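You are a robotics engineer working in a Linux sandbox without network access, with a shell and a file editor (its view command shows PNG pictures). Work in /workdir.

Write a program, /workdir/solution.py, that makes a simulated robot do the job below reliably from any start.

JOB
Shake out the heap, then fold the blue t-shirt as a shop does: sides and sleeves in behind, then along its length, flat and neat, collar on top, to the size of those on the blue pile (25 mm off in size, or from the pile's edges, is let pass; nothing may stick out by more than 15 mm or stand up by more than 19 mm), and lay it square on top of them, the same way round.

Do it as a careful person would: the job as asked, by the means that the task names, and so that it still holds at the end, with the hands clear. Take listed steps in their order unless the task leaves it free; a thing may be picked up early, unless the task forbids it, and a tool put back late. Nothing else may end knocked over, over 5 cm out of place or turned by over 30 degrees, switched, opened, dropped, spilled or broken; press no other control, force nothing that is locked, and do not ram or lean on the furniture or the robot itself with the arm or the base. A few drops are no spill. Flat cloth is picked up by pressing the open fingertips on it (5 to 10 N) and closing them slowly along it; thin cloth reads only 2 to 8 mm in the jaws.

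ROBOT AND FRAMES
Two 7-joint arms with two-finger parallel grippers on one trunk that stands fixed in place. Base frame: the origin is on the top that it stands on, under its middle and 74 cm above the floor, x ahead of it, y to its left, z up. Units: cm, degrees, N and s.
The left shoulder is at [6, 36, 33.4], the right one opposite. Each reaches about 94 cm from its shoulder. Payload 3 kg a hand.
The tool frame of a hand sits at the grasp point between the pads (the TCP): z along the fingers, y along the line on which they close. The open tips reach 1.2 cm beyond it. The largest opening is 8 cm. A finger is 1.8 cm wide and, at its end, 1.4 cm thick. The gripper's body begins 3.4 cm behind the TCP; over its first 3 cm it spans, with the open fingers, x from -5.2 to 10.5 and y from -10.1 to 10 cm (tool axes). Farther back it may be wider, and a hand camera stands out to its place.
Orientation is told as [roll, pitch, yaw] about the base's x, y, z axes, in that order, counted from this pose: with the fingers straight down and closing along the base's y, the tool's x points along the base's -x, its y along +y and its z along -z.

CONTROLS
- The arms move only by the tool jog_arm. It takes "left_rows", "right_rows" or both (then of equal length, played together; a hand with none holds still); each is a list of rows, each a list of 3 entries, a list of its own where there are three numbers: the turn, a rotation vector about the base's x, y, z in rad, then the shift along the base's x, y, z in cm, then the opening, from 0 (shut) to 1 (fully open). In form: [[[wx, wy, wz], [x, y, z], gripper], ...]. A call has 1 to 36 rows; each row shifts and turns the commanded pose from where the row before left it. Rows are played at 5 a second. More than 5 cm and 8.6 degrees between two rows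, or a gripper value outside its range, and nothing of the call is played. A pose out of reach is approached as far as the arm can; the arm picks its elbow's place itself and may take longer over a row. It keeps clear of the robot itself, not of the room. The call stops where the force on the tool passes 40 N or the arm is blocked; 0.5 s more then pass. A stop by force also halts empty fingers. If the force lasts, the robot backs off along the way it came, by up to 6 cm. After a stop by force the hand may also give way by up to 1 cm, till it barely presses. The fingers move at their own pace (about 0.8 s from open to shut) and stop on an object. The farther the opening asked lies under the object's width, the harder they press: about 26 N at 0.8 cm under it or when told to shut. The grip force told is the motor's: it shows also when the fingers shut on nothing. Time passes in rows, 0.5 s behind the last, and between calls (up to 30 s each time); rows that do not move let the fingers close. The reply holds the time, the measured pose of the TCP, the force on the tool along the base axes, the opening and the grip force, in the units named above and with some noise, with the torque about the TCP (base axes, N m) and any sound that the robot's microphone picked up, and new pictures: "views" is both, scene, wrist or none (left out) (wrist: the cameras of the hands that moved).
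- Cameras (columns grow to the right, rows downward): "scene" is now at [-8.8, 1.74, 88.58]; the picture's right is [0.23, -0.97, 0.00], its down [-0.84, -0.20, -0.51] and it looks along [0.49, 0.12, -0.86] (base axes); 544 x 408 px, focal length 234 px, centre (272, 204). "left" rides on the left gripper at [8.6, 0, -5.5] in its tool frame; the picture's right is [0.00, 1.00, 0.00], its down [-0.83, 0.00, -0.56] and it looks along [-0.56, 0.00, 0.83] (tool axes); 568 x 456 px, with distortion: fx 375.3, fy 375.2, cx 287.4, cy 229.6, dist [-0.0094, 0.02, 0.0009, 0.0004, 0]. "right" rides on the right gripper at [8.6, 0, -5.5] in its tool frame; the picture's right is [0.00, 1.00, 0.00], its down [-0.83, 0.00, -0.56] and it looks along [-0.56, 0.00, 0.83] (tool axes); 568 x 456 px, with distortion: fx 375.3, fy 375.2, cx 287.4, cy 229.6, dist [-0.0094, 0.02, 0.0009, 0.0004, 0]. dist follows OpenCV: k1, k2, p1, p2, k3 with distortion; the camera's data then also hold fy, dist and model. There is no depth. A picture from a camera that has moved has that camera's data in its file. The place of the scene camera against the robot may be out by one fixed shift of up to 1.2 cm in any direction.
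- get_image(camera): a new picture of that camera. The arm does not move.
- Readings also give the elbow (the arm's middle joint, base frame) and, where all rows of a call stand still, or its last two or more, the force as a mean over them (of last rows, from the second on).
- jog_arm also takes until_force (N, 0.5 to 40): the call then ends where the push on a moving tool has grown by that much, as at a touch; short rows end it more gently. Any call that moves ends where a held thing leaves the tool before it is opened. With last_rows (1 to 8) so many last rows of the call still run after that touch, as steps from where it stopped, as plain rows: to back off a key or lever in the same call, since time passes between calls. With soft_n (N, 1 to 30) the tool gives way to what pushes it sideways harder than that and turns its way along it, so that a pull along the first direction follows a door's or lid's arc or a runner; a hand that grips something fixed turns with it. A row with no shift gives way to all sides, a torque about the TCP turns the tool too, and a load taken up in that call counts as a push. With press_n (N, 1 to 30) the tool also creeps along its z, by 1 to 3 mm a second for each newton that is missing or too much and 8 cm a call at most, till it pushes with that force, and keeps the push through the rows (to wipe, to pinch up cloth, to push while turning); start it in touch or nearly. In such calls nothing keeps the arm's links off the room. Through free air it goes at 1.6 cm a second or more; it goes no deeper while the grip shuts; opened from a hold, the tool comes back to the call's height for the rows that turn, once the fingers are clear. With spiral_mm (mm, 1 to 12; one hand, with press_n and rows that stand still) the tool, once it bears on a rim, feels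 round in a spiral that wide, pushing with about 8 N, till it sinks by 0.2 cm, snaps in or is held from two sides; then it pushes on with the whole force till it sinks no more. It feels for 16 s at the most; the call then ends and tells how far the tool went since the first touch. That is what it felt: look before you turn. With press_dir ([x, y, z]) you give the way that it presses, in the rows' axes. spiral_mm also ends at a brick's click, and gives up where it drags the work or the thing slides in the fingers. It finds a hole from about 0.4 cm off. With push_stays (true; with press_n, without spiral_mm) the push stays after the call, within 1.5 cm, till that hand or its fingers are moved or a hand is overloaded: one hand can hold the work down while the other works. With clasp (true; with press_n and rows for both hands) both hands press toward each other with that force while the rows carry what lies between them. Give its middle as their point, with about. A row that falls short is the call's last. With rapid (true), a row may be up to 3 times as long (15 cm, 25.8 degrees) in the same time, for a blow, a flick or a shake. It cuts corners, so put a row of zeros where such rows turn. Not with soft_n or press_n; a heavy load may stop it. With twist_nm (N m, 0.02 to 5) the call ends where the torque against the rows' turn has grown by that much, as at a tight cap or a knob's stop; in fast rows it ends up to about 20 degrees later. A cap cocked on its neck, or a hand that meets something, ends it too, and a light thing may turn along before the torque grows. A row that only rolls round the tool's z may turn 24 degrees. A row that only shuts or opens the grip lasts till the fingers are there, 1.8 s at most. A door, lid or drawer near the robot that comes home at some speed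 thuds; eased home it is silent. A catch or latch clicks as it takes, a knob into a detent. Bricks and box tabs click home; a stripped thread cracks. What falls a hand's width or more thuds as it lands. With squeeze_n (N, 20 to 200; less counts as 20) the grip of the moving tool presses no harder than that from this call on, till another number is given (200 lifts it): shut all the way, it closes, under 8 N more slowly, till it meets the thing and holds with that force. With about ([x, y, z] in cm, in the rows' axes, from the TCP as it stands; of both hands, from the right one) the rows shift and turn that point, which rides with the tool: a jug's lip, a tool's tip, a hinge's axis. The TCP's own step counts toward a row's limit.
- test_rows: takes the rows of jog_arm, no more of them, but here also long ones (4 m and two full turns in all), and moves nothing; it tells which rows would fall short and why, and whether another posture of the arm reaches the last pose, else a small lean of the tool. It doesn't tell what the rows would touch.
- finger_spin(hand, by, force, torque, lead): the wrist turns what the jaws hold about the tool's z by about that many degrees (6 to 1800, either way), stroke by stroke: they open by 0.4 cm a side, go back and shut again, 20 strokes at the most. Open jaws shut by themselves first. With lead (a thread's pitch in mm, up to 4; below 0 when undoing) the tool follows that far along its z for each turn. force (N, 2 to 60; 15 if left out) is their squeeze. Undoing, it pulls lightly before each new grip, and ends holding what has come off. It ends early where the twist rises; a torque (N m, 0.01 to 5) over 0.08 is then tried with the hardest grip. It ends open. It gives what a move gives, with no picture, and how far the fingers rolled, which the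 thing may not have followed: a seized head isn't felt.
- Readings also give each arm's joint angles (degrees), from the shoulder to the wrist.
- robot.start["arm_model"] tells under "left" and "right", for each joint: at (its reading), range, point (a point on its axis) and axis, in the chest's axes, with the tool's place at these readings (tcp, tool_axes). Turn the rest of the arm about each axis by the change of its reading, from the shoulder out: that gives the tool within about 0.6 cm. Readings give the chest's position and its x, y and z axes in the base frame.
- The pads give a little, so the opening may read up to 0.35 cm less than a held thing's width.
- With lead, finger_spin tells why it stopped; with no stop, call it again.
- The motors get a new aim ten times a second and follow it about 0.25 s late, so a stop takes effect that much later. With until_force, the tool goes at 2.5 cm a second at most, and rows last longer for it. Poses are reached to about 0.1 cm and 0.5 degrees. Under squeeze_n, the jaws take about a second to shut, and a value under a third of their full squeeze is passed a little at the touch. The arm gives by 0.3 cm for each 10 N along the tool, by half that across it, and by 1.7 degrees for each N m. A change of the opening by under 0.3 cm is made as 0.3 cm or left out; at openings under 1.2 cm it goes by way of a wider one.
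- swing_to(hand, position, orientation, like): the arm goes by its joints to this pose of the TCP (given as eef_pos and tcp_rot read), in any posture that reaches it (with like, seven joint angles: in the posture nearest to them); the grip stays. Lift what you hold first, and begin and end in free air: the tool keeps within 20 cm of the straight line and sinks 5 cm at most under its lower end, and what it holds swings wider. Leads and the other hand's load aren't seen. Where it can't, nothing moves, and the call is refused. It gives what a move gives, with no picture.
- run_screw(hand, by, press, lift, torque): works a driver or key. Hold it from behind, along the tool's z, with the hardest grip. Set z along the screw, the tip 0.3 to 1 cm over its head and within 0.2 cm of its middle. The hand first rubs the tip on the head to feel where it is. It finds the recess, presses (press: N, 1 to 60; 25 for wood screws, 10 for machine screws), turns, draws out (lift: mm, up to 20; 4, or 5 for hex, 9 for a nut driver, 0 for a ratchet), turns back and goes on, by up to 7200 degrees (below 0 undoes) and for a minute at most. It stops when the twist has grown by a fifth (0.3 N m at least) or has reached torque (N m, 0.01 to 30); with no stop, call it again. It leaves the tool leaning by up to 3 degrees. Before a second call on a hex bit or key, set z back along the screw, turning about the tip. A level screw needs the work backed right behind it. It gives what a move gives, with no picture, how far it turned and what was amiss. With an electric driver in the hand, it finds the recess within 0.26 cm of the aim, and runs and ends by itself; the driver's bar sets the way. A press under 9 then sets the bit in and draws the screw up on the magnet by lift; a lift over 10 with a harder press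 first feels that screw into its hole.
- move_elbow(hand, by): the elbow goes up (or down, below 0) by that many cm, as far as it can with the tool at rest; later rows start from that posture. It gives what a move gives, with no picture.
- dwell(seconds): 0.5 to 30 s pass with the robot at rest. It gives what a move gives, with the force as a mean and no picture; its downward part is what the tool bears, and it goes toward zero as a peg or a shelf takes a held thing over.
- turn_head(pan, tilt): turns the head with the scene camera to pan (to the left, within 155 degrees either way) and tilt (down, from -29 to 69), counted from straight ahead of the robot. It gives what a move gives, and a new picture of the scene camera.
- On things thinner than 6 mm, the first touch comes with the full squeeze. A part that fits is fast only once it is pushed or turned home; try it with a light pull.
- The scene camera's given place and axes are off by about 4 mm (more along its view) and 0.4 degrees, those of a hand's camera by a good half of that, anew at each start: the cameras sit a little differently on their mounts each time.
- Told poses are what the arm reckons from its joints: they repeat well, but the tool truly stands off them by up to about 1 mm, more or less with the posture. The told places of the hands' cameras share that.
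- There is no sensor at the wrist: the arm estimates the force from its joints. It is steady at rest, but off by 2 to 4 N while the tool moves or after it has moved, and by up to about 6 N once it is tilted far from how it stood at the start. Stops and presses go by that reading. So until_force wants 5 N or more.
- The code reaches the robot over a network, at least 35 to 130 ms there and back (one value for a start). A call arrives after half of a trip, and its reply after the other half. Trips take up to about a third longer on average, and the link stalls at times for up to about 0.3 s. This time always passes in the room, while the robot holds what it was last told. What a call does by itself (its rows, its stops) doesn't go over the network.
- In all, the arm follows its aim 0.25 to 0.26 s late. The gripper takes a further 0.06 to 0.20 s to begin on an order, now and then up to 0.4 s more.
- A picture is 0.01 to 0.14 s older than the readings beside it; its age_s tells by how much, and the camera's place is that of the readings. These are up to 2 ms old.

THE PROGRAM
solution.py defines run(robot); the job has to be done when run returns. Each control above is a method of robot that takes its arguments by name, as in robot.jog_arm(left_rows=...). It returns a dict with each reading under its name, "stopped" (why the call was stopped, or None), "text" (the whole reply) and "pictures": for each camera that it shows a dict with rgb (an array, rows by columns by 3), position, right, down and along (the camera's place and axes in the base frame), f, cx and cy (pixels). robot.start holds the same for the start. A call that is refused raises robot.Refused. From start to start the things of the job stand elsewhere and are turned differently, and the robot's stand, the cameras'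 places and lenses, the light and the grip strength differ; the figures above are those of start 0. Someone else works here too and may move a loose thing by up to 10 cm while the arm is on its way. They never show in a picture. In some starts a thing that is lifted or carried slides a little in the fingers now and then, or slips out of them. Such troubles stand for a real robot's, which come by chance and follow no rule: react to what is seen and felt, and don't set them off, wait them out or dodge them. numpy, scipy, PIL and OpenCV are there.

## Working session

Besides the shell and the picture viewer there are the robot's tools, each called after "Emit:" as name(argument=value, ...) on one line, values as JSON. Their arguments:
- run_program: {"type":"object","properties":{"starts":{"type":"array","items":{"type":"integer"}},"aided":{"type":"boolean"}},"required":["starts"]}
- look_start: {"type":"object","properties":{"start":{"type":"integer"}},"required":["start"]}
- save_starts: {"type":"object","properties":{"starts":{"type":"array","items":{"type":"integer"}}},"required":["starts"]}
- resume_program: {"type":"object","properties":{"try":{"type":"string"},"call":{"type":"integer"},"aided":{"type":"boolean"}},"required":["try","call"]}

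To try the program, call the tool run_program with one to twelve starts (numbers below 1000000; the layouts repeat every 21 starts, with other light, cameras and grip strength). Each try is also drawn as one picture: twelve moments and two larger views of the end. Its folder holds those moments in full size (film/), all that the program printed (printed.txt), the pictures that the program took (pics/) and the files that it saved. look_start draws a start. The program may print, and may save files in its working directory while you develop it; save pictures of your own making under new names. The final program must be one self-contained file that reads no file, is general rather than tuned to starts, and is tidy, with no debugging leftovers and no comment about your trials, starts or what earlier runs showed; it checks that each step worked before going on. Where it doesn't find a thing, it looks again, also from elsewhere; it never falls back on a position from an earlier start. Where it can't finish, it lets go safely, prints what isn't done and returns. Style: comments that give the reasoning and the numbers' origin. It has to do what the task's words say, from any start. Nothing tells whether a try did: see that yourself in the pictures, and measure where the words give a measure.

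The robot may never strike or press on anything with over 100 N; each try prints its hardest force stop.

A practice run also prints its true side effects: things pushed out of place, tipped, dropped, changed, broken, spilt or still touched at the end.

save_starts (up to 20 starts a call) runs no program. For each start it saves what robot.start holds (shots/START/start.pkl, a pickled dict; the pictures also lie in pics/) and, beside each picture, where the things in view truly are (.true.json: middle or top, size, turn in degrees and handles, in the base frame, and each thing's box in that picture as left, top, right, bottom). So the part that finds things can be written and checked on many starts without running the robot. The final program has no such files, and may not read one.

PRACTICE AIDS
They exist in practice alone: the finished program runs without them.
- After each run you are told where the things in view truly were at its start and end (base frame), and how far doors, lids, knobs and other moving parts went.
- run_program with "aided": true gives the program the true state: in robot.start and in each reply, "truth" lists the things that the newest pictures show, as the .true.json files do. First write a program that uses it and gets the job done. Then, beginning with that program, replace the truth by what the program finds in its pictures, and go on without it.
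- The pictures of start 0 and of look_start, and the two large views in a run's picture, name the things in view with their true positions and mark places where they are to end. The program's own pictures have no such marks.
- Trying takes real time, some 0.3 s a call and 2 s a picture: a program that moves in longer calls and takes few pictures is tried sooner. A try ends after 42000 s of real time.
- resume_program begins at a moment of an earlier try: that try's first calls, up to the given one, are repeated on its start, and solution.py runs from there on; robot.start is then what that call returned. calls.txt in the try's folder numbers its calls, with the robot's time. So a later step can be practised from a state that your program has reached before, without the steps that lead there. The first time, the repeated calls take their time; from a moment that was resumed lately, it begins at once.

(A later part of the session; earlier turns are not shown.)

View /workdir/runs/007_start2/film.png

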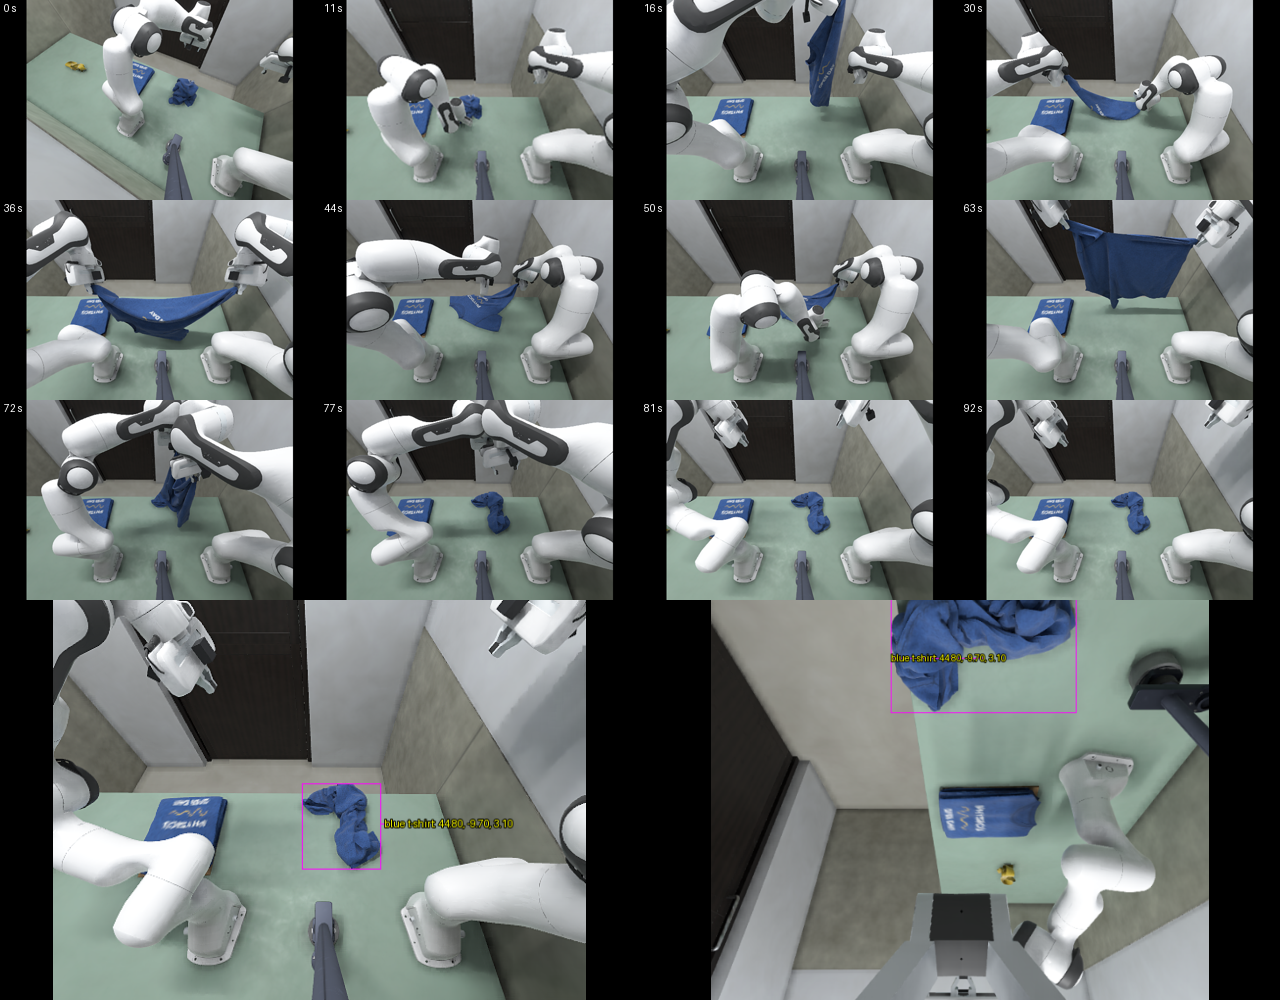

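```bash
cd /workdir && ls -la && ls runs && cat lib2.py
```

```text
total 124
drwxr-xr-x  6 agent agent  4096 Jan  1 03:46 .
drwxr-xr-x 22 root  root   4096 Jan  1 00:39 ..
-rw-r--r--  1 agent agent  3726 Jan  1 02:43 exp3.py
-rw-r--r--  1 agent agent  4754 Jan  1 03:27 exp4.py
-rw-r--r--  1 agent agent  3151 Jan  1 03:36 exp5.py
-rw-r--r--  1 agent agent  9730 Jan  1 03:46 exp6.py
-rw-r--r--  1 agent agent  2742 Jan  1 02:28 kin.py
-rw-r--r--  1 agent agent  4715 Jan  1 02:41 lib0.py
-rw-r--r--  1 agent agent  8723 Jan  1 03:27 lib1.py
-rw-r--r--  1 agent agent 10558 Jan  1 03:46 lib2.py
-rw-r--r--  1 agent agent  6662 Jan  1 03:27 log.txt
-rw-r--r--  1 agent agent  3228 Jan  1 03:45 mock.py
drwxr-xr-x  2 agent agent  4096 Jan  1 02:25 pics
drwxr-xr-x 29 agent agent  4096 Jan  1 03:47 runs
drwxr-xr-x 22 agent agent  4096 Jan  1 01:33 shots
-rw-r--r--  1 agent agent 20288 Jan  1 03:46 solution.py
drwxr-xr-x  3 agent agent  4096 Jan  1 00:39 start0
-rw-r--r--  1 agent agent  1450 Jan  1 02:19 util.py
002_start1
003_start0
004_start0
004_start1
005_start0
005_start1
005_start10
005_start2
005_start3
005_start4
005_start6
005_start9
006_start0
006_start11
006_start3
007_start0
007_start1
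007_start10
007_start13
007_start18
007_start2
007_start3
007_start4
007_start5
007_start6
007_start7
007_start9
import numpy as np, cv2, time
from scipy import ndimage as ndi
from scipy.spatial.transform import Rotation as Rot
R0=np.diag([-1.,1.,-1.])
SG={'left':1,'right':-1}; OTHER={'left':'right','right':'left'}
def rpy(r,p,y): return Rot.from_euler('xyz',[r,p,y],degrees=True).as_matrix()@R0
def to_rpy(R): return Rot.from_matrix(R@R0.T).as_euler('xyz',degrees=True)
def tool(yaw,tx=0,ty=0): return Rot.from_rotvec(np.radians([ty,-tx,0])).as_matrix()@rpy(0,0,yaw)
def near_yaw(yaw,ref): return (yaw-ref+90)%180-90+ref
def rod(w):
    return cv2.Rodrigues(np.asarray(w,float))[0]
def logr(R):
    return cv2.Rodrigues(R)[0].ravel()
class Arm:
    def __init__(s,start,h):
        m=start['arm_model'][h]; c=np.array(start['chest position']); s.h=h
        s.at=np.array(m['at']); s.rng=np.array(m['range']); s.pt=np.array(m['point'])+c
        s.ax=np.array(m['axis']); s.ax/=np.linalg.norm(s.ax,axis=1)[:,None]
        s.tcp=np.array(m['tcp'])+c; s.R=np.array(m['tool_axes']).T
    def fk(s,q):
        R=np.eye(3); t=np.zeros(3); P=np.empty((7,3)); A=np.empty((7,3)); d=np.radians(q-s.at)
        for i in range(7):
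            P[i]=R@s.pt[i]+t; A[i]=R@s.ax[i]
            Q=rod(A[i]*d[i]); R=Q@R; t=Q@(t-P[i])+P[i]
        return R@s.tcp+t,R@s.R,P,A
    def step(s,q,p,R,swivel=0.0):
        x,Q,P,A=s.fk(q)
        e=np.r_[(p-x)/100,logr(R@Q.T)*0.3]; n=np.linalg.norm(e)
        r=(x-P)/100
        J=np.vstack([(A[:,[1,2,0]]*r[:,[2,0,1]]-A[:,[2,0,1]]*r[:,[1,2,0]]).T,A.T*0.3])
        d=J.T@np.linalg.solve(J@J.T+(1e-4+0.5*n*n)*np.eye(6),e)
        if swivel:
            k=np.linalg.svd(J)[2][-1]; v=np.cross(A[:3],P[3]-P[:3]).T@k[:3]
            d+=k*np.radians(swivel)*np.sign(v@np.cross(P[4]-P[0],P[3]-P[0]))
        d*=min(1,0.3/(np.abs(d).max()+1e-9))
        return np.clip(q+np.degrees(d),s.rng[:,0],s.rng[:,1]),P,n*100
    def room(s,q,P):
        return min(P[3,0]+12,P[3,1]+43,np.hypot(*P[3,:2])-18,(np.minimum(q-s.rng[:,0],s.rng[:,1]-q).min()-2)/2,(60-abs(s.swivel(P)))/5)
    def swivel(s,P):
        u=P[4]-P[0]; u/=np.linalg.norm(u); side=np.cross([0,0,1],u); side/=np.linalg.norm(side); e=P[3]-P[0]
        return np.degrees(np.arctan2(e@side,e@np.cross(u,side)))
    def follow(s,q,poses):
        room=99; worst=0
        for p,R in poses:
            for _ in range(3): q,P,e=s.step(q,p,R)
            room=min(room,s.room(q,P)); worst=max(worst,e)
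        return q,room-max(0,worst-1.0)*3
    def swivelled(s,q,by):
        p,R,_,_=s.fk(q)
        for _ in range(int(abs(by)//8)): q=s.step(q,p,R,8*np.sign(by))[0]
        for _ in range(3): q=s.step(q,p,R)[0]
        return q
    def upright(s,q):
        """the elbow-up posture with the tool where it is"""
        p,R,P,_=s.fk(q); d=P[4]-P[0]; D=np.linalg.norm(d)
        rise=np.degrees(np.arcsin(d[2]/D)+np.arccos(np.clip((32.7**2+D*D-39.3**2)/(2*32.7*D),-1,1)))
        best=None
        for q7 in (q[6],q[6]+60,q[6]-60):
            k=np.array([-SG[s.h]*np.degrees(np.arctan2(d[1],d[0])),90-rise-14.6,0,q[3],0,60,q7]); k=np.clip(k,s.rng[:,0],s.rng[:,1])
            for _ in range(25): k,_,e=s.step(k,p,R)
            if e<0.05: return k
        return q
    def eased(s,p,R):
        """R, leant along the line from the shoulder by the least that keeps the arm neither folded up nor stretched out"""
        S=s.pt[1]; out=np.r_[(p-S)[:2],0]; out/=np.linalg.norm(out); axis=np.cross(out,[0,0,1])
        t=np.radians(np.arange(-70,71,2.0))[:,None]; z=R[:,2]
        z=z*np.cos(t)+np.cross(axis,z)*np.sin(t)+axis*(axis@z)*(1-np.cos(t))
        n=np.cross(axis,z); n/=np.linalg.norm(n,axis=1)[:,None]
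        d=p-21*z-8.8*n-S; D=np.linalg.norm(d,axis=1)
        rise=np.arcsin(d[:,2]/D)+np.arccos(np.clip((32.7**2+D*D-39.3**2)/(2*32.7*D),-1,1))
        E=S[:2]+32.7*np.cos(rise)[:,None]*d[:,:2]/np.linalg.norm(d[:,:2],axis=1)[:,None]
        lack=np.maximum.reduce([D-67,27-D,-8-E[:,0],-41-E[:,1],0*D])
        return rod(axis*t[np.argmin(lack+0.5*np.abs(t[:,0])),0])@R
class Bot:
    def __init__(s,robot):
        s.r=robot; s.st=robot.start; s.n=0
        s.arm={h:Arm(ARM_START or s.st,h) for h in SG}
        s.grip={h:(1.0 if s.st[h+'_opening']>2.5 else 0.0) for h in SG}
    def pos(s,h): return np.array(s.st[h+'_eef_pos'],float)
    def rot(s,h): return rpy(*s.st[h+'_tcp_rot'])
    def q(s,h): return np.array(s.st[h+'_joint angles'],float)
    def call(s,name,**k):
        t=time.time()
        r=getattr(s.r,name)(**k)
        if 'left_eef_pos' in r: s.st=r
        s.n+=1
        st=s.st
        log(s.n,name,'t=%.1f real=%.0f'%(st['time'],time.time()-t),*[x for h in SG for x in (h[0].upper(),st[h+'_eef_pos'],np.round(st[h+'_tcp_rot']).astype(int).tolist(),st[h+'_opening'],'F',st[h+'_wrist_force'],'E',np.round(st[h+'_elbow']).astype(int).tolist())],r.get('stopped') or '')
        return r
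    def posture(s,h,poses):
        a=s.arm[h]; q=s.q(h); path=[(p,R) for p,R,_ in poses]
        end,room=a.follow(q,path)
        free=s.grip[h]>0 and s.pos(h)[2]>12
        wound=free and (abs(q[2])>45 or abs(a.swivel(a.fk(q)[2]))>30)
        if room>0 and not wound: return end
        best=(min(room,2)-wound,q,end); top=a.upright(q)
        for by in (0,16,-16,32,-32):
            q2=a.swivelled(top,by)
            if not free and np.linalg.norm(a.fk((q+q2)/2)[0]-s.pos(h))>(2.5 if s.pos(h)[2]>12 else 0.5): continue
            e2,r2=a.follow(q2,path)
            if min(r2,2)>best[0]+0.5: best=(min(r2,2),q2,e2)
            if best[0]>=2: break
        log('   posture',h,'room %.1f -> %.1f'%(room,best[0]),'wound' if wound else '',np.round(q).astype(int),np.round(best[1]).astype(int))
        try:
            if best[1] is not q: s.call('swing_to',hand=h,position=s.pos(h).tolist(),orientation=s.st[h+'_tcp_rot'],like=best[1].tolist())
        except s.r.Refused as e: log('   refused',e)
        return best[2]
    def move(s,left=None,right=None,step=4.8,turn=8.4,least=1,views='none',ease=True,**k):
        big=3 if k.get('rapid') else 1
        ways={h:(w if isinstance(w,list) else [w]) for h,w in(('left',left),('right',right)) if w is not None}
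        poses={h:[] for h in ways}; now={h:(s.pos(h),s.rot(h),s.grip[h]) for h in ways}
        for i in range(len(next(iter(ways.values())))):
            goal={h:tuple(o if v is None else v for v,o in zip(w[i],now[h])) for h,w in ways.items()}
            goal={h:(np.array(p,float),s.arm[h].eased(np.array(p,float),R) if ease and ways[h][i][1] is not None else R,g) for h,(p,R,g) in goal.items()}
            w={h:logr(goal[h][1]@now[h][1].T) for h in ways}
            n=max(least,*[int(np.ceil(max(np.linalg.norm(goal[h][0]-now[h][0])/step,np.degrees(np.linalg.norm(w[h]))/turn)-1e-6)) for h in ways])
            for h in ways:
                for j in range(1,n+1):
                    p=now[h][0]+(goal[h][0]-now[h][0])*j/n; R=rod(w[h]*j/n)@now[h][1]
                    poses[h].append((p,s.arm[h].eased(p,R) if ease and j<n else R,goal[h][2]))
            now=goal
        ends={h:s.posture(h,poses[h]) for h in ways}
        rows={}
        for h,ps in poses.items():
            p,R=s.pos(h),s.rot(h); rows[h]=[]
            for q,Q,g in ps:
                w=logr(Q@R.T); d=q-p
                w*=min(1,0.149*big/(np.linalg.norm(w)+1e-9)); d*=min(1,4.99*big/(np.linalg.norm(d)+1e-9))
                rows[h].append([w.tolist(),d.tolist(),float(g)]); p,R=p+d,rod(w)@R; s.grip[h]=g
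        N=len(rows[h])
        for a in range(0,N,36):
            r=s.call('jog_arm',views=views if a+36>=N else 'none',**{h+'_rows':v[a:a+36] for h,v in rows.items()},**k)
            if r['stopped']: break
        for h in ways: log('   q',h,np.round(s.q(h)).astype(int).tolist(),'pred err',np.round(s.q(h)-ends[h]).astype(int).tolist())
        return r
    def pic(s,cam):
        r=s.r.get_image(camera=cam); s.n+=1; return r['pictures'][cam]
ARM_START=None
LOG=open('log.txt','w')
def log(*a): print(*a,file=LOG,flush=True)
def say(*a): print(*a); log(*a)
def project(c,P):
    P=np.asarray(P,float)-np.asarray(c['position'])
    z=P@np.asarray(c['along']); z=np.where(z<1e-3,1e-3,z)
    x=P@np.asarray(c['right'])/z; y=P@np.asarray(c['down'])/z
    if 'dist' in c:
        k1,k2,p1,p2,k3=c['dist']; r2=np.minimum(x*x+y*y,2.0); g=1+k1*r2+k2*r2**2+k3*r2**3
        x,y=x*g+2*p1*x*y+p2*(r2+2*x*x),y*g+p1*(r2+2*y*y)+2*p2*x*y
    return np.stack([c['cx']+c['f']*x,c['cy']+c.get('fy',c['f'])*y],-1)
def blue(rgb):
    f=cv2.GaussianBlur(rgb.astype(np.float32),(0,0),0.8); r,g,b=f[...,0],f[...,1],f[...,2]
    m=((b-r)/(b+r+12)>0.27)&((b-g)/(b+g+12)>0.12)
    return ndi.binary_fill_holes(m)
RES=0.25
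GX,GY=np.meshgrid(np.arange(70,-10,-RES),np.arange(80,-55,-RES),indexing='ij')
def topmask(c,z=0.5):
    uv=project(c,np.stack([GX,GY,GX*0+z],-1)).astype(np.float32)
    return cv2.remap(blue(c['rgb']).astype(np.uint8),uv[...,0],uv[...,1],cv2.INTER_NEAREST)>0
def shirt_pts(c,z=0.5,ymax=37):
    m=topmask(c,z)&(GY<ymax); m=ndi.binary_opening(m,iterations=2)
    l,n=ndi.label(m)
    k=1+np.argmax(ndi.sum(m,l,range(1,n+1)))
    return np.stack([GX[l==k],GY[l==k]],1)
def truth(b,show=True):
    for t in b.st.get('truth') or []:
        if 'own_corners' in t:
            if show: log('   truth',t['own_corners'],t['neck'],t['lies_open'],t['top_z'])
            return np.array(t['own_corners']+[t['neck']])
def pinch(b,targets,z=1.35,open_=1.0,views='none',hover=8):
    """targets: {hand:(xy,R)}"""
    way={h:[([*xy,hover],R,open_),([*xy,z+1.2],R,open_),([*xy,z],R,open_)]+[([*xy,z-0.02*k],None,open_*max(0,1-k/5)) for k in range(1,7)] for h,(xy,R) in targets.items()}
    r=b.move(**way,views=views,ease=False)
    if r['stopped']: r=b.move(**{h:[(None,None,0)] for h in targets},least=3,ease=False)
    return all(b.st[h+'_opening']>0.12 for h in targets)
def shake(b,hs,n=2,a=12,views='none'):
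    z=[[0,0,0],[0,0,0],0]
    rows=[[[0,0,0],[0,0,-a],0],z,[[0,0,0],[0,0,a],0],z]*n
    return b.call('jog_arm',**{h+'_rows':rows for h in hs},rapid=True,views=views)

def ray(c,uv):
    d=np.asarray(c['along'])+np.asarray(c['right'])*(uv[0]-c['cx'])/c['f']+np.asarray(c['down'])*(uv[1]-c['cy'])/c['f']
    return np.asarray(c['position']),d
def hang_length(b,h):
    c=b.st['pictures']['scene']; p=b.pos(h); m=blue(c['rgb']); l,n=ndi.label(ndi.binary_opening(m))
    zs=np.arange(p[2]-8,p[2]-40,-1.0); uv=project(c,np.stack([zs*0+p[0],zs*0+p[1],zs],1)).round().astype(int)
    ids=[l[v,u] for u,v in uv if 0<=v<l.shape[0] and 0<=u<l.shape[1] and l[v,u]]
    if not ids: return None
    v,u=np.nonzero(l==np.bincount(ids).argmax()); k=np.argmax(v); o,d=ray(c,(u[k],v[k]))
    return p[2]-(o+d*(p[0]-o[0])/d[0])[2]
```

```bash
cd /workdir && cat exp6.py && cat mock.py && cat /tmp/d6.py && cat util.py
```

```text
FAST=dict(rapid=True,step=9,turn=16)
STARTS={5316: 0, 5567: 1, 6576: 2, 6187: 3, 6064: 4, 6138: 5, 5168: 6, 6096: 7, 5847: 8, 5280: 9, 6496: 10, 5956: 11, 5262: 12, 6441: 13, 6216: 14, 5380: 15, 5102: 16, 6396: 17, 5414: 18, 5636: 19}
def up(h,tx=0,ty=0): return tool(-SG[h]*90,tx,-SG[h]*ty)
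def both(f): return {h:f(h) for h in SG}
def holds(b,hs=SG): return all(b.st[h+'_opening']>0.12 for h in hs)
def save(name,im): cv2.imwrite(name+'.png',im)
def print_share(c,ymax=37):
    m=blue(c['rgb']); l,n=ndi.label(ndi.binary_opening(m))
    sizes=ndi.sum(m,l,range(1,n+1)); m=ndi.binary_erosion(l==1+np.argmax(sizes),iterations=2)
    f=c['rgb'].astype(float); r=f[...,0]
    return float(np.mean(r[m]>2.0*np.median(r[m])+15))
def overview(b,name):
    b.move(left=([42,4,46],tool(-8,-22,-9),1),right=([48,-35,26],up('right',-10),1),views='both'); truth(b)
    return b.st['pictures']['left']
def diagonal(b):
    b.move(left=([48,12,42],rpy(0,34,0),1),right=([47,-33,36],tool(90),1))
    b.call('turn_head',pan=0,tilt=55)
    P=shirt_pts(b.pic('left'),1.0,ymax=30); c=P.mean(0)
    ok=P[:,0]<52
    tip=P[ok][np.argmax(np.linalg.norm(P[ok]-c,axis=1))]; d=(tip-c)/np.linalg.norm(tip-c)
    yaw=near_yaw(np.degrees(np.arctan2(d[1],d[0])),-45)
    h='right' if b.var%2 else 'left'
    if h=='right':
        yaw=near_yaw(yaw,45); b.move(left=([47,38,40],tool(-90),1))
    say('first',h,tip,yaw)
    b.move(**{h:([*(tip-2.5*d),22],tool(yaw),1)})
    if not pinch(b,{h:(tip-2.5*d,tool(yaw))},z=1.5): return say('missed')
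    for k in range(4):
        s=SG[h]; o=OTHER[h]
        p=b.pos(h)
        way={h:[([max(p[0],36),p[1]*0.7,35],None,0),([42,-s*11,77],tool(-s*90,15,-s*65),0)]}
        way[o]=[(None,None,1),([47,-s*33,36],tool(s*90),1)]
        b.move(**way,**FAST)
        shake(b,[h],n=2 if k==0 else 1,views='scene'); T=truth(b)
        L=hang_length(b,h); say('hang',L and round(L,1),round(77-T[:,2].min(),1))
        L=min(L or 60,76)
        b.move(**{h:[([42,-s*11,L+2],tool(-s*90,10,-s*55),0),([44,s*36,max(L-30,12)],tool(-s*90,0,-s*10),0)],o:[(None,None,1),([44,-s*20,30],tool(s*90,0,-s*10),1)]},views='both'); truth(b)
        P=shirt_pts(b.st['pictures'][o],ymax=33)
        P=P[P[:,0]<56]
        tip=P[np.argmax(-s*P[:,1])]
        near=P[np.linalg.norm(P-tip,axis=1)<7]; d=tip-near.mean(0); d/=np.linalg.norm(d)
        yaw=near_yaw(np.degrees(np.arctan2(-d[1],-d[0])),s*90)
        dist=np.linalg.norm(np.r_[tip,0]-b.pos(h))
        say('tail',tip,round(yaw),'dist %.1f'%dist)
        if not pinch(b,{o:(tip-2.5*d,tool(yaw))},views='both'): return say('missed')
        T=truth(b)
        held={x:int(np.argmin(np.linalg.norm(T[:4]-b.pos(x),axis=1))) for x in SG}; off={x:float(np.linalg.norm(T[held[x]]-b.pos(x)).round(1)) for x in SG}; say('held',held,off)
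        if sorted(held.values()) in ([0,2],[1,3]) and max(off.values())<7: return max(dist,62)
        h=o
def side_hold(b,w):
    b.move(**both(lambda h:[([42,-1+SG[h]*w/2,52],up(h,-10,10),0)]),views='scene'); truth(b)
    shake(b,SG,n=1,a=8)
    b.move(**both(lambda h:([25,-1+SG[h]*w/2,48],up(h,-42,10),0)),views='scene'); truth(b)
    b.move(**both(lambda h:[([45,-1+SG[h]*w/2,26],up(h,-20,10),0),([65,-1+SG[h]*w/2,8],up(h,0,10),0)]),views='scene'); T=truth(b)
    if not holds(b): return say('lost')
    P=shirt_pts(b.st['pictures']['scene'],ymax=30); apex=P[np.argmin(P[:,0])]
    held={x:int(np.argmin(np.linalg.norm(T[:4]-b.pos(x),axis=1))) for x in SG}
    sl=[h for h in SG if held[h]>1][0]; hem=OTHER[sl]
    say('apex',apex,'sleeve hand',sl,'true',T[5-held[sl]])
    b.move(**{sl:[(None,None,1),(b.pos(sl)+[0,0,10],None,1),([36,0,36],tool(-SG[sl]*90,-15,SG[sl]*8),1)]},views='both'); T=truth(b)
    P=shirt_pts(b.st['pictures'][sl],ymax=30); g=P[np.argmin(P[:,0])]; t=T[5-held[sl]][:2]
    say('apex wrist',g)
    if np.linalg.norm(g-t)>3: g=t
    near=P[np.linalg.norm(P-g,axis=1)<6]
    d=g-near.mean(0); d/=np.linalg.norm(d); yaw=near_yaw(np.degrees(np.arctan2(d[1],d[0])),-SG[sl]*45)
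    if not pinch(b,{sl:(g-2.5*d,tool(yaw))},views='scene'): return say('missed')
    truth(b)
    return sl
def spread(b,sl,yc=-4):
    hem=OTHER[sl]; lead={hem:0,sl:8}
    y=lambda h,w:yc+SG[hem]*31+(SG[sl]*w if h==sl else 0)
    b.move(**both(lambda h:[([44,y(h,42),60+lead[h]],up(h,0,20),0)]),views='scene'); truth(b)
    shake(b,SG,n=1,a=10)
    b.move(**{sl:([44,y(sl,62),60+lead[sl]],None,0)},until_force=5,step=1,views='scene'); T=truth(b)
    w=b.pos('left')[1]-b.pos('right')[1]; say('span %.1f'%w,b.st['left_wrist_force'],b.st['right_wrist_force']); w-=2.5
    if not holds(b): return say('lost')
    b.move(**{sl:([44,y(sl,w),60+lead[sl]],None,0)})
    shake(b,SG,n=1,a=10,views='scene'); T=truth(b)
    top=int(np.argmin(np.linalg.norm(T[:4]-b.pos(sl),axis=1)))
    share=print_share(b.st['pictures']['scene']); say('print %.3f'%share,'sleeve',top,sl)
    return share>0.012,{h:y(h,w) for h in SG},lead
def swap(b,sl):
    hem=OTHER[sl]; s=SG[sl]
    X={sl:53,hem:28}; V={53:-22,28:8}
    b.move(**both(lambda h:[([42+(X[h]-40.5)*0.7,-s*8+SG[h]*11,58],tool(-SG[h]*45,-10),0),([X[h],-s*13,48],tool(0,V[X[h]]*0.5-8),0),([X[h],-s*13,22],tool(0,V[X[h]]),0),([X[h],s*8,2.5],tool(0,V[X[h]]),0)]),views='scene'); truth(b)
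    X2=both(lambda h:X[OTHER[h]])
    b.move(**both(lambda h:[(None,None,1),(b.pos(h)+[0,0,12],None,1),([X[h]*0.8+9,s*4+SG[h]*17,24],tool(0,-10),1),([X2[h]*0.8+9,s*4+SG[h]*17,24],tool(0,-10),1)]),views='both'); truth(b)
    if not pinch(b,both(lambda h:([X2[h],s*7],tool(0,V[X2[h]]))),views='scene'): return say('missed')
    truth(b)
    b.move(**both(lambda h:[([X2[h],0,30],tool(0,V[X2[h]]),0),([42+(X2[h]-40.5)*0.7,SG[h]*12,52],tool(-SG[h]*45,-10),0)]))
    return hem
def lay_face_up(b,y,lead):
    b.move(**both(lambda h:[([27,y[h],55+lead[h]],up(h,-40,10),0),([28,y[h],24+lead[h]],up(h,-40,5),0),([45,y[h],9+lead[h]],up(h,-30),0),([54+lead[h],y[h],3],up(h,-20),0)]),views='scene'); truth(b)
    b.move(**both(lambda h:[(None,None,0.6),(None,None,0.6),(b.pos(h)+[3,0,4],None,0.6),(b.pos(h)+[3,0,16],None,0.6)]))
def fold_line(b,sl,flap=9.0):
    c=overview(b,'flat'); P=shirt_pts(c,0.3,ymax=32); s=SG[sl]
    hem_y=np.min(s*P[P[:,0]>42][:,1])
    ys=s*(hem_y+np.arange(5,30,1.0)); xs=np.array([P[np.abs(P[:,1]-v)<0.3][:,0].max() for v in ys])
    k=np.polyfit(ys,xs,1); say('seam',k.round(2),'rms %.2f'%np.std(xs-np.polyval(k,ys)))
    u=np.array([k[0],1])/np.hypot(k[0],1); n=np.array([u[1],-u[0]]); o=np.array([k[1],0])-n*flap
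    t=(P-o)@u; t=t[np.abs((P-o)@n)<0.6]
    say('line',o+u*t.min(),o+u*t.max(),'length %.1f'%(t.max()-t.min()))
    return {'right':o+u*t.min(),'left':o+u*t.max()},u
def tuck(b,ends,u,width=27):
    a=np.degrees(np.arctan2(u[1],u[0]))-90
    op=(1.0,0.6,0.75)[b.var//2%3]
    pts=both(lambda h:ends[h]-SG[h]*u*1.8)
    b.move(**both(lambda h:([*pts[h],25],tool(-SG[h]*90+a),op)))
    if not pinch(b,both(lambda h:(pts[h],tool(-SG[h]*90+a))),open_=op,views='both'): return say('missed')
    truth(b); say('line pinch',op,b.st['left_opening'],b.st['right_opening'])
    w=np.linalg.norm(pts['left']-pts['right']); y=both(lambda h:-4+SG[h]*w/2)
    b.move(**both(lambda h:[([38,y[h],25],up(h,-15),0),([54,y[h],54],up(h),0)]),views='scene'); truth(b)
    xb=55.5-width
    b.move(**both(lambda h:[([xb+8,y[h],37],up(h,-25),0),([xb-2,y[h],width],up(h,-40),0)]),views='scene'); truth(b)
    b.move(**both(lambda h:[([xb+4,y[h],width-7],up(h,-40),0),([xb+width-9,y[h],6],up(h,-30),0),([xb+width,y[h],2.6],up(h,-25),0)]),views='scene'); truth(b)
    if not holds(b): return say('lost')
    b.move(**both(lambda h:[(None,None,0.4),(None,None,0.4),(b.pos(h)+[2,0,2],None,0.4),(b.pos(h)+[4,0,14],None,0.4)]))
    return True
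def halve(b,sl,length=34.3):
    c=overview(b,'strip'); P=shirt_pts(c,0.6,ymax=32); s=SG[sl]
    yf=s*(np.max(s*P[:,1])-length); xs=P[np.abs(P[:,1]-yf)<1][:,0]
    say('strip y %.1f %.1f'%(P[:,1].min(),P[:,1].max()),'x at',[(float(P[np.abs(P[:,1]-v)<0.5][:,0].min()),float(P[np.abs(P[:,1]-v)<0.5][:,0].max())) for v in (-24,-14,-4,6,16)])
    near='right' if s>0 else 'left'; far=OTHER[near]
    X={near:xs.min()+1.5,far:xs.max()-1.5}; w=X[far]-X[near]; xc=(X[far]+X[near])/2
    op=(1.0,0.6,0.75)[b.var//2%3]
    V={near:5,far:-20}
    b.move(**both(lambda h:([X[h]*0.8+9,yf+SG[h]*12,24],tool(0,V[h]-5),op)))
    if not pinch(b,both(lambda h:([X[h],yf],tool(0,V[h]))),z=1.6,open_=op,views='both'): return say('missed')
    truth(b); say('middle pinch',b.st['left_opening'],b.st['right_opening'],b.st['left_wrist_force'],b.st['right_wrist_force'])
    def at(h,x,y,z,a,lean=0):
        r=(w/2 if h==far else -w/2); return ([x+r*np.cos(np.radians(a)),y+r*np.sin(np.radians(a)),z],tool(a,lean),0)
    b.move(**both(lambda h:at(h,xc+3,yf*0.5,41,0,V[h]*0.7-6)),views='scene'); truth(b)
    b.move(**both(lambda h:[at(h,xc+3,0,41,s*a,(V[h]*0.7-6)*(1-a/90)-a/3) for a in (22,45,68,90)]),views='scene'); truth(b)
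    b.move(**both(lambda h:at(h,46,0,38,s*90,-30)),views='scene'); truth(b)
    v=(6,9,12)[b.var%3]
    b.move(**both(lambda h:[at(h,28,0,37,s*90,-35),at(h,28,0,37-v,s*90,-35),at(h,44,0,10,s*90,-30),at(h,54,0,3,s*90,-25)]),rapid=True,step=v+0.1,turn=25,views='scene'); truth(b)
    if not holds(b): return say('lost')
    b.move(**both(lambda h:[(None,None,0.5),(None,None,0.5),(b.pos(h)+[2,0,2],None,0.5),(b.pos(h)+[4,0,14],None,0.5)]))
    b.move(**both(lambda h:([48,SG[h]*25,30],tool(0),1)))
    overview(b,'packet')
def run(robot):
    b=Bot(robot)
    b.var=STARTS.get(int(round(b.pos('left')[0]*100)),0)
    w=diagonal(b)
    if not w: return
    sl=side_hold(b,w)
    if not sl: return
    r=spread(b,sl)
    if r and not r[0]:
        sl=swap(b,sl); r=sl and spread(b,sl)
    if not r: return
    lay_face_up(b,*r[1:])
    if tuck(b,*fold_line(b,sl)): halve(b,sl)
"""Kinematic dry run: checks a program's moves for reach, elbow place and row limits."""
import numpy as np, pickle, copy
from kin import *
class Refused(Exception): pass
def segdist(a,b,c,d):
    t=np.linspace(0,1,9)[:,None]; return np.linalg.norm((a+(b-a)*t)[:,None]-(c+(d-c)*t)[None],axis=2).min()
class Mock:
    Refused=Refused
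    def __init__(s,st=None,quiet=False):
        s.start=st or pickle.load(open('/workdir/shots/0/start.pkl','rb')); s.t=0; s.quiet=quiet
        s.q={h:np.array(s.start[h+'_joint angles'],float) for h in ARM}
        s.g={h:s.start[h+'_opening']/8 for h in ARM}
    def state(s):
        r=dict(s.start); r['time']=s.t; r['stopped']=None; r['text']=''
        for h,a in ARM.items():
            p,R,P,_=a.fk(s.q[h]); r[h+'_eef_pos']=np.round(p,1).tolist(); r[h+'_tcp_rot']=np.round(to_rpy(R),1).tolist(); r[h+'_opening']=max(0.4,s.g[h]*8); r[h+'_joint angles']=s.q[h].tolist(); r[h+'_elbow']=P[3].tolist()
        return r
    def gap(s):
        S={}
        for h,a in ARM.items():
            p,R,P,_=a.fk(s.q[h]); z=R[:,2]; y=R[:,1]; x=R[:,0]
            S[h]=[(P[3],P[4],6),(P[4],P[6],6.5),(P[6],p-z*10,5),(p-z*7-y*7.5,p-z*7+y*7.5,3.2),(p-z*7,p-z*6+x*8.6,2.5),(p-z*3,p,1.5),(P[1],P[3],7),(P[0]*[1,1,0],P[0],8.5)]
        return min(segdist(a,b,c,d)-r-t for a,b,r in S['left'] for c,d,t in S['right'])
    def jog_arm(s,left_rows=None,right_rows=None,rapid=False,**k):
        R_={h:r for h,r in(('left',left_rows),('right',right_rows)) if r is not None}
        cur={h:ARM[h].fk(s.q[h])[:2] for h in R_}; worst={h:0 for h in R_}; E={h:[] for h in R_}; Q={h:[] for h in R_}; gap=99
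        n=len(left_rows or right_rows); assert 1<=n<=36 and all(len(r)==n for r in R_.values())
        for i in range(n):
            for h,rows in R_.items():
                w,d,g=rows[i]; p,R=cur[h]
                assert np.linalg.norm(d)<=5*(3 if rapid else 1) and np.degrees(np.linalg.norm(w))<=8.6*(3 if rapid else 1) and 0<=g<=1
                p=p+d; R=Rot.from_rotvec(w).as_matrix()@R; s.g[h]=g; cur[h]=(p,R)
                s.q[h],e,er,P=ARM[h].ik(s.q[h],p,R); worst[h]=max(worst[h],e,er/3); E[h]+=[P[3],P[4]]; Q[h].append(s.q[h])
            gap=min(gap,s.gap())
        for h in R_:
            e=np.array(E[h]); q=np.array(Q[h])
            flags=('SHORT %.1f '%worst[h] if worst[h]>0.3 else '')+('WALL ' if e[:,0].min()<-12 or e[::2,1].min()<-42 or e[:,1].min()<-44 else '')+('GAP %.1f '%gap if gap<3 else '')+('Q6 ' if q[:,5].min()<-10 else '')
            if flags or not s.quiet: print('   t=%.0f'%s.t,h,np.round(cur[h][0]),'q',np.round(s.q[h]).astype(int),'min x %.0f min y %.0f q4 %.0f'%(e[:,0].min(),e[:,1].min(),q[:,3].max()),flags)
        s.t+=0.2*n+0.6
        return s.state()
    def swing_to(s,hand,position,orientation,like=None):
        if not s.quiet: print('   swing',hand,np.round(np.array(like)).astype(int))
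        s.q[hand]=ARM[hand].ik(like,np.array(position),rpy(*orientation))[0]; s.t+=1.5; return s.state()
    def move_elbow(s,hand,by): s.t+=1; return s.state()
    def test_rows(s,**k): return {'text':''}
    def get_image(s,camera): return s.state()
    def turn_head(s,**k): s.t+=1.3; return s.state()
    def dwell(s,seconds): s.t+=seconds; return s.state()
import sys; sys.path.insert(0,'/workdir')
from mock import Mock
src=open('/workdir/lib2.py').read().replace("open('log.txt','w')","open('/tmp/log.txt','w')")+open('/workdir/exp6.py').read()
exec(src)
def blob(x0,x1,y0,y1):
    X,Y=np.meshgrid(np.arange(x0,x1,.25),np.arange(y0,y1,.25)); return np.stack([X.ravel(),Y.ravel()],1)
def disc(c,r):
    P=blob(c[0]-r,c[0]+r,c[1]-r,c[1]+r); return P[np.linalg.norm(P-c,axis=1)<r]
for var,wrong in ((0,0),(1,1),(0,1)):
    print('=== var',var,wrong)
    b=Bot(Mock(quiet=True)); b.var=var
    s=-1 if var%2 else 1; sl='left' if s>0 else 'right'
    Q=[np.r_[disc((44,10),9),[[30,18]]],disc((42,-s*6),5),disc((26,-s*12),5),disc((26,-s*12),5),disc((26,-s*12),5)]
    shirt_pts=lambda *a,**k:Q.pop(0)
    hang_length=lambda b,h:72
    def truth(b,show=True):
        T=np.zeros((5,3)); T[2]=b.pos(sl); T[0]=b.pos(OTHER[sl]); T[3]=[21,-s*12,0]; T[1]=[99,0,0]; return T
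    S=[0.0,0.05] if wrong else [0.05]
    print_share=lambda c:S.pop(0)
    w=diagonal(b); print('t',b.st['time']); sl=side_hold(b,72); print('t',b.st['time'])
    _m=b.move
    def mv(**k):
        if 'until_force' in k:
            h=[x for x in SG if x in k][0]; k[h]=(np.array(k[h][0])-[0,SG[h]*11,0],None,0)
        return _m(**k)
    b.move=mv
    r=spread(b,sl)
    if not r[0]: print('swap'); sl=swap(b,sl); r=spread(b,sl)
    print('lay',b.st['time']); lay_face_up(b,*r[1:])
    Q[:]=[blob(25,54,-35,27),blob(28.5,55.5,-35,27)]
    print('tuck',b.st['time']); tuck(b,*fold_line(b,sl)); print('halve',b.st['time']); halve(b,sl); print('t',b.st['time'])
import numpy as np, cv2, json, pickle
def project(c,P):
    P=np.asarray(P,float)-np.asarray(c['position'])
    z=P@np.asarray(c['along']); z=np.where(z<1e-3,1e-3,z)
    x=P@np.asarray(c['right'])/z; y=P@np.asarray(c['down'])/z
    if 'dist' in c:
        k1,k2,p1,p2,k3=c['dist']; r2=np.minimum(x*x+y*y,2.0); g=1+k1*r2+k2*r2**2+k3*r2**3
        x,y=x*g+2*p1*x*y+p2*(r2+2*x*x),y*g+p1*(r2+2*y*y)+2*p2*x*y
    return np.stack([c['cx']+c['f']*x,c['cy']+c.get('fy',c['f'])*y],-1)
def top(c,xr=(-40,70),yr=(-70,110),res=0.2,z=0,grid=True):
    xs=np.arange(xr[1],xr[0],-res); ys=np.arange(yr[1],yr[0],-res)
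    X,Y=np.meshgrid(xs,ys,indexing='ij')
    uv=project(c,np.stack([X,Y,X*0+z],-1)).astype(np.float32)
    im=cv2.remap(np.ascontiguousarray(c['rgb'][...,::-1]),uv[...,0],uv[...,1],cv2.INTER_CUBIC)
    if grid:
        ov=im.copy()
        for x in range(-100,150,10):
            r=int(round((xr[1]-x)/res)); cv2.line(ov,(0,r),(im.shape[1],r),(0,255,255),1); cv2.putText(im,str(x),(2,r-2),0,0.4,(0,0,255),1);cv2.putText(ov,str(x),(2,r-2),0,0.4,(0,0,255),1)
        for y in range(-150,150,10):
            r=int(round((yr[1]-y)/res)); cv2.line(ov,(r,0),(r,im.shape[0]),(0,255,255),1); cv2.putText(im,str(y),(r+2,12),0,0.4,(0,0,255),1);cv2.putText(ov,str(y),(r+2,12),0,0.4,(0,0,255),1)
        im=cv2.addWeighted(im,0.75,ov,0.25,0)
    return im
def load(p):
    c=json.load(open(p[:-4]+'.json')); c['rgb']=cv2.imread(p)[...,::-1].copy(); return c
```

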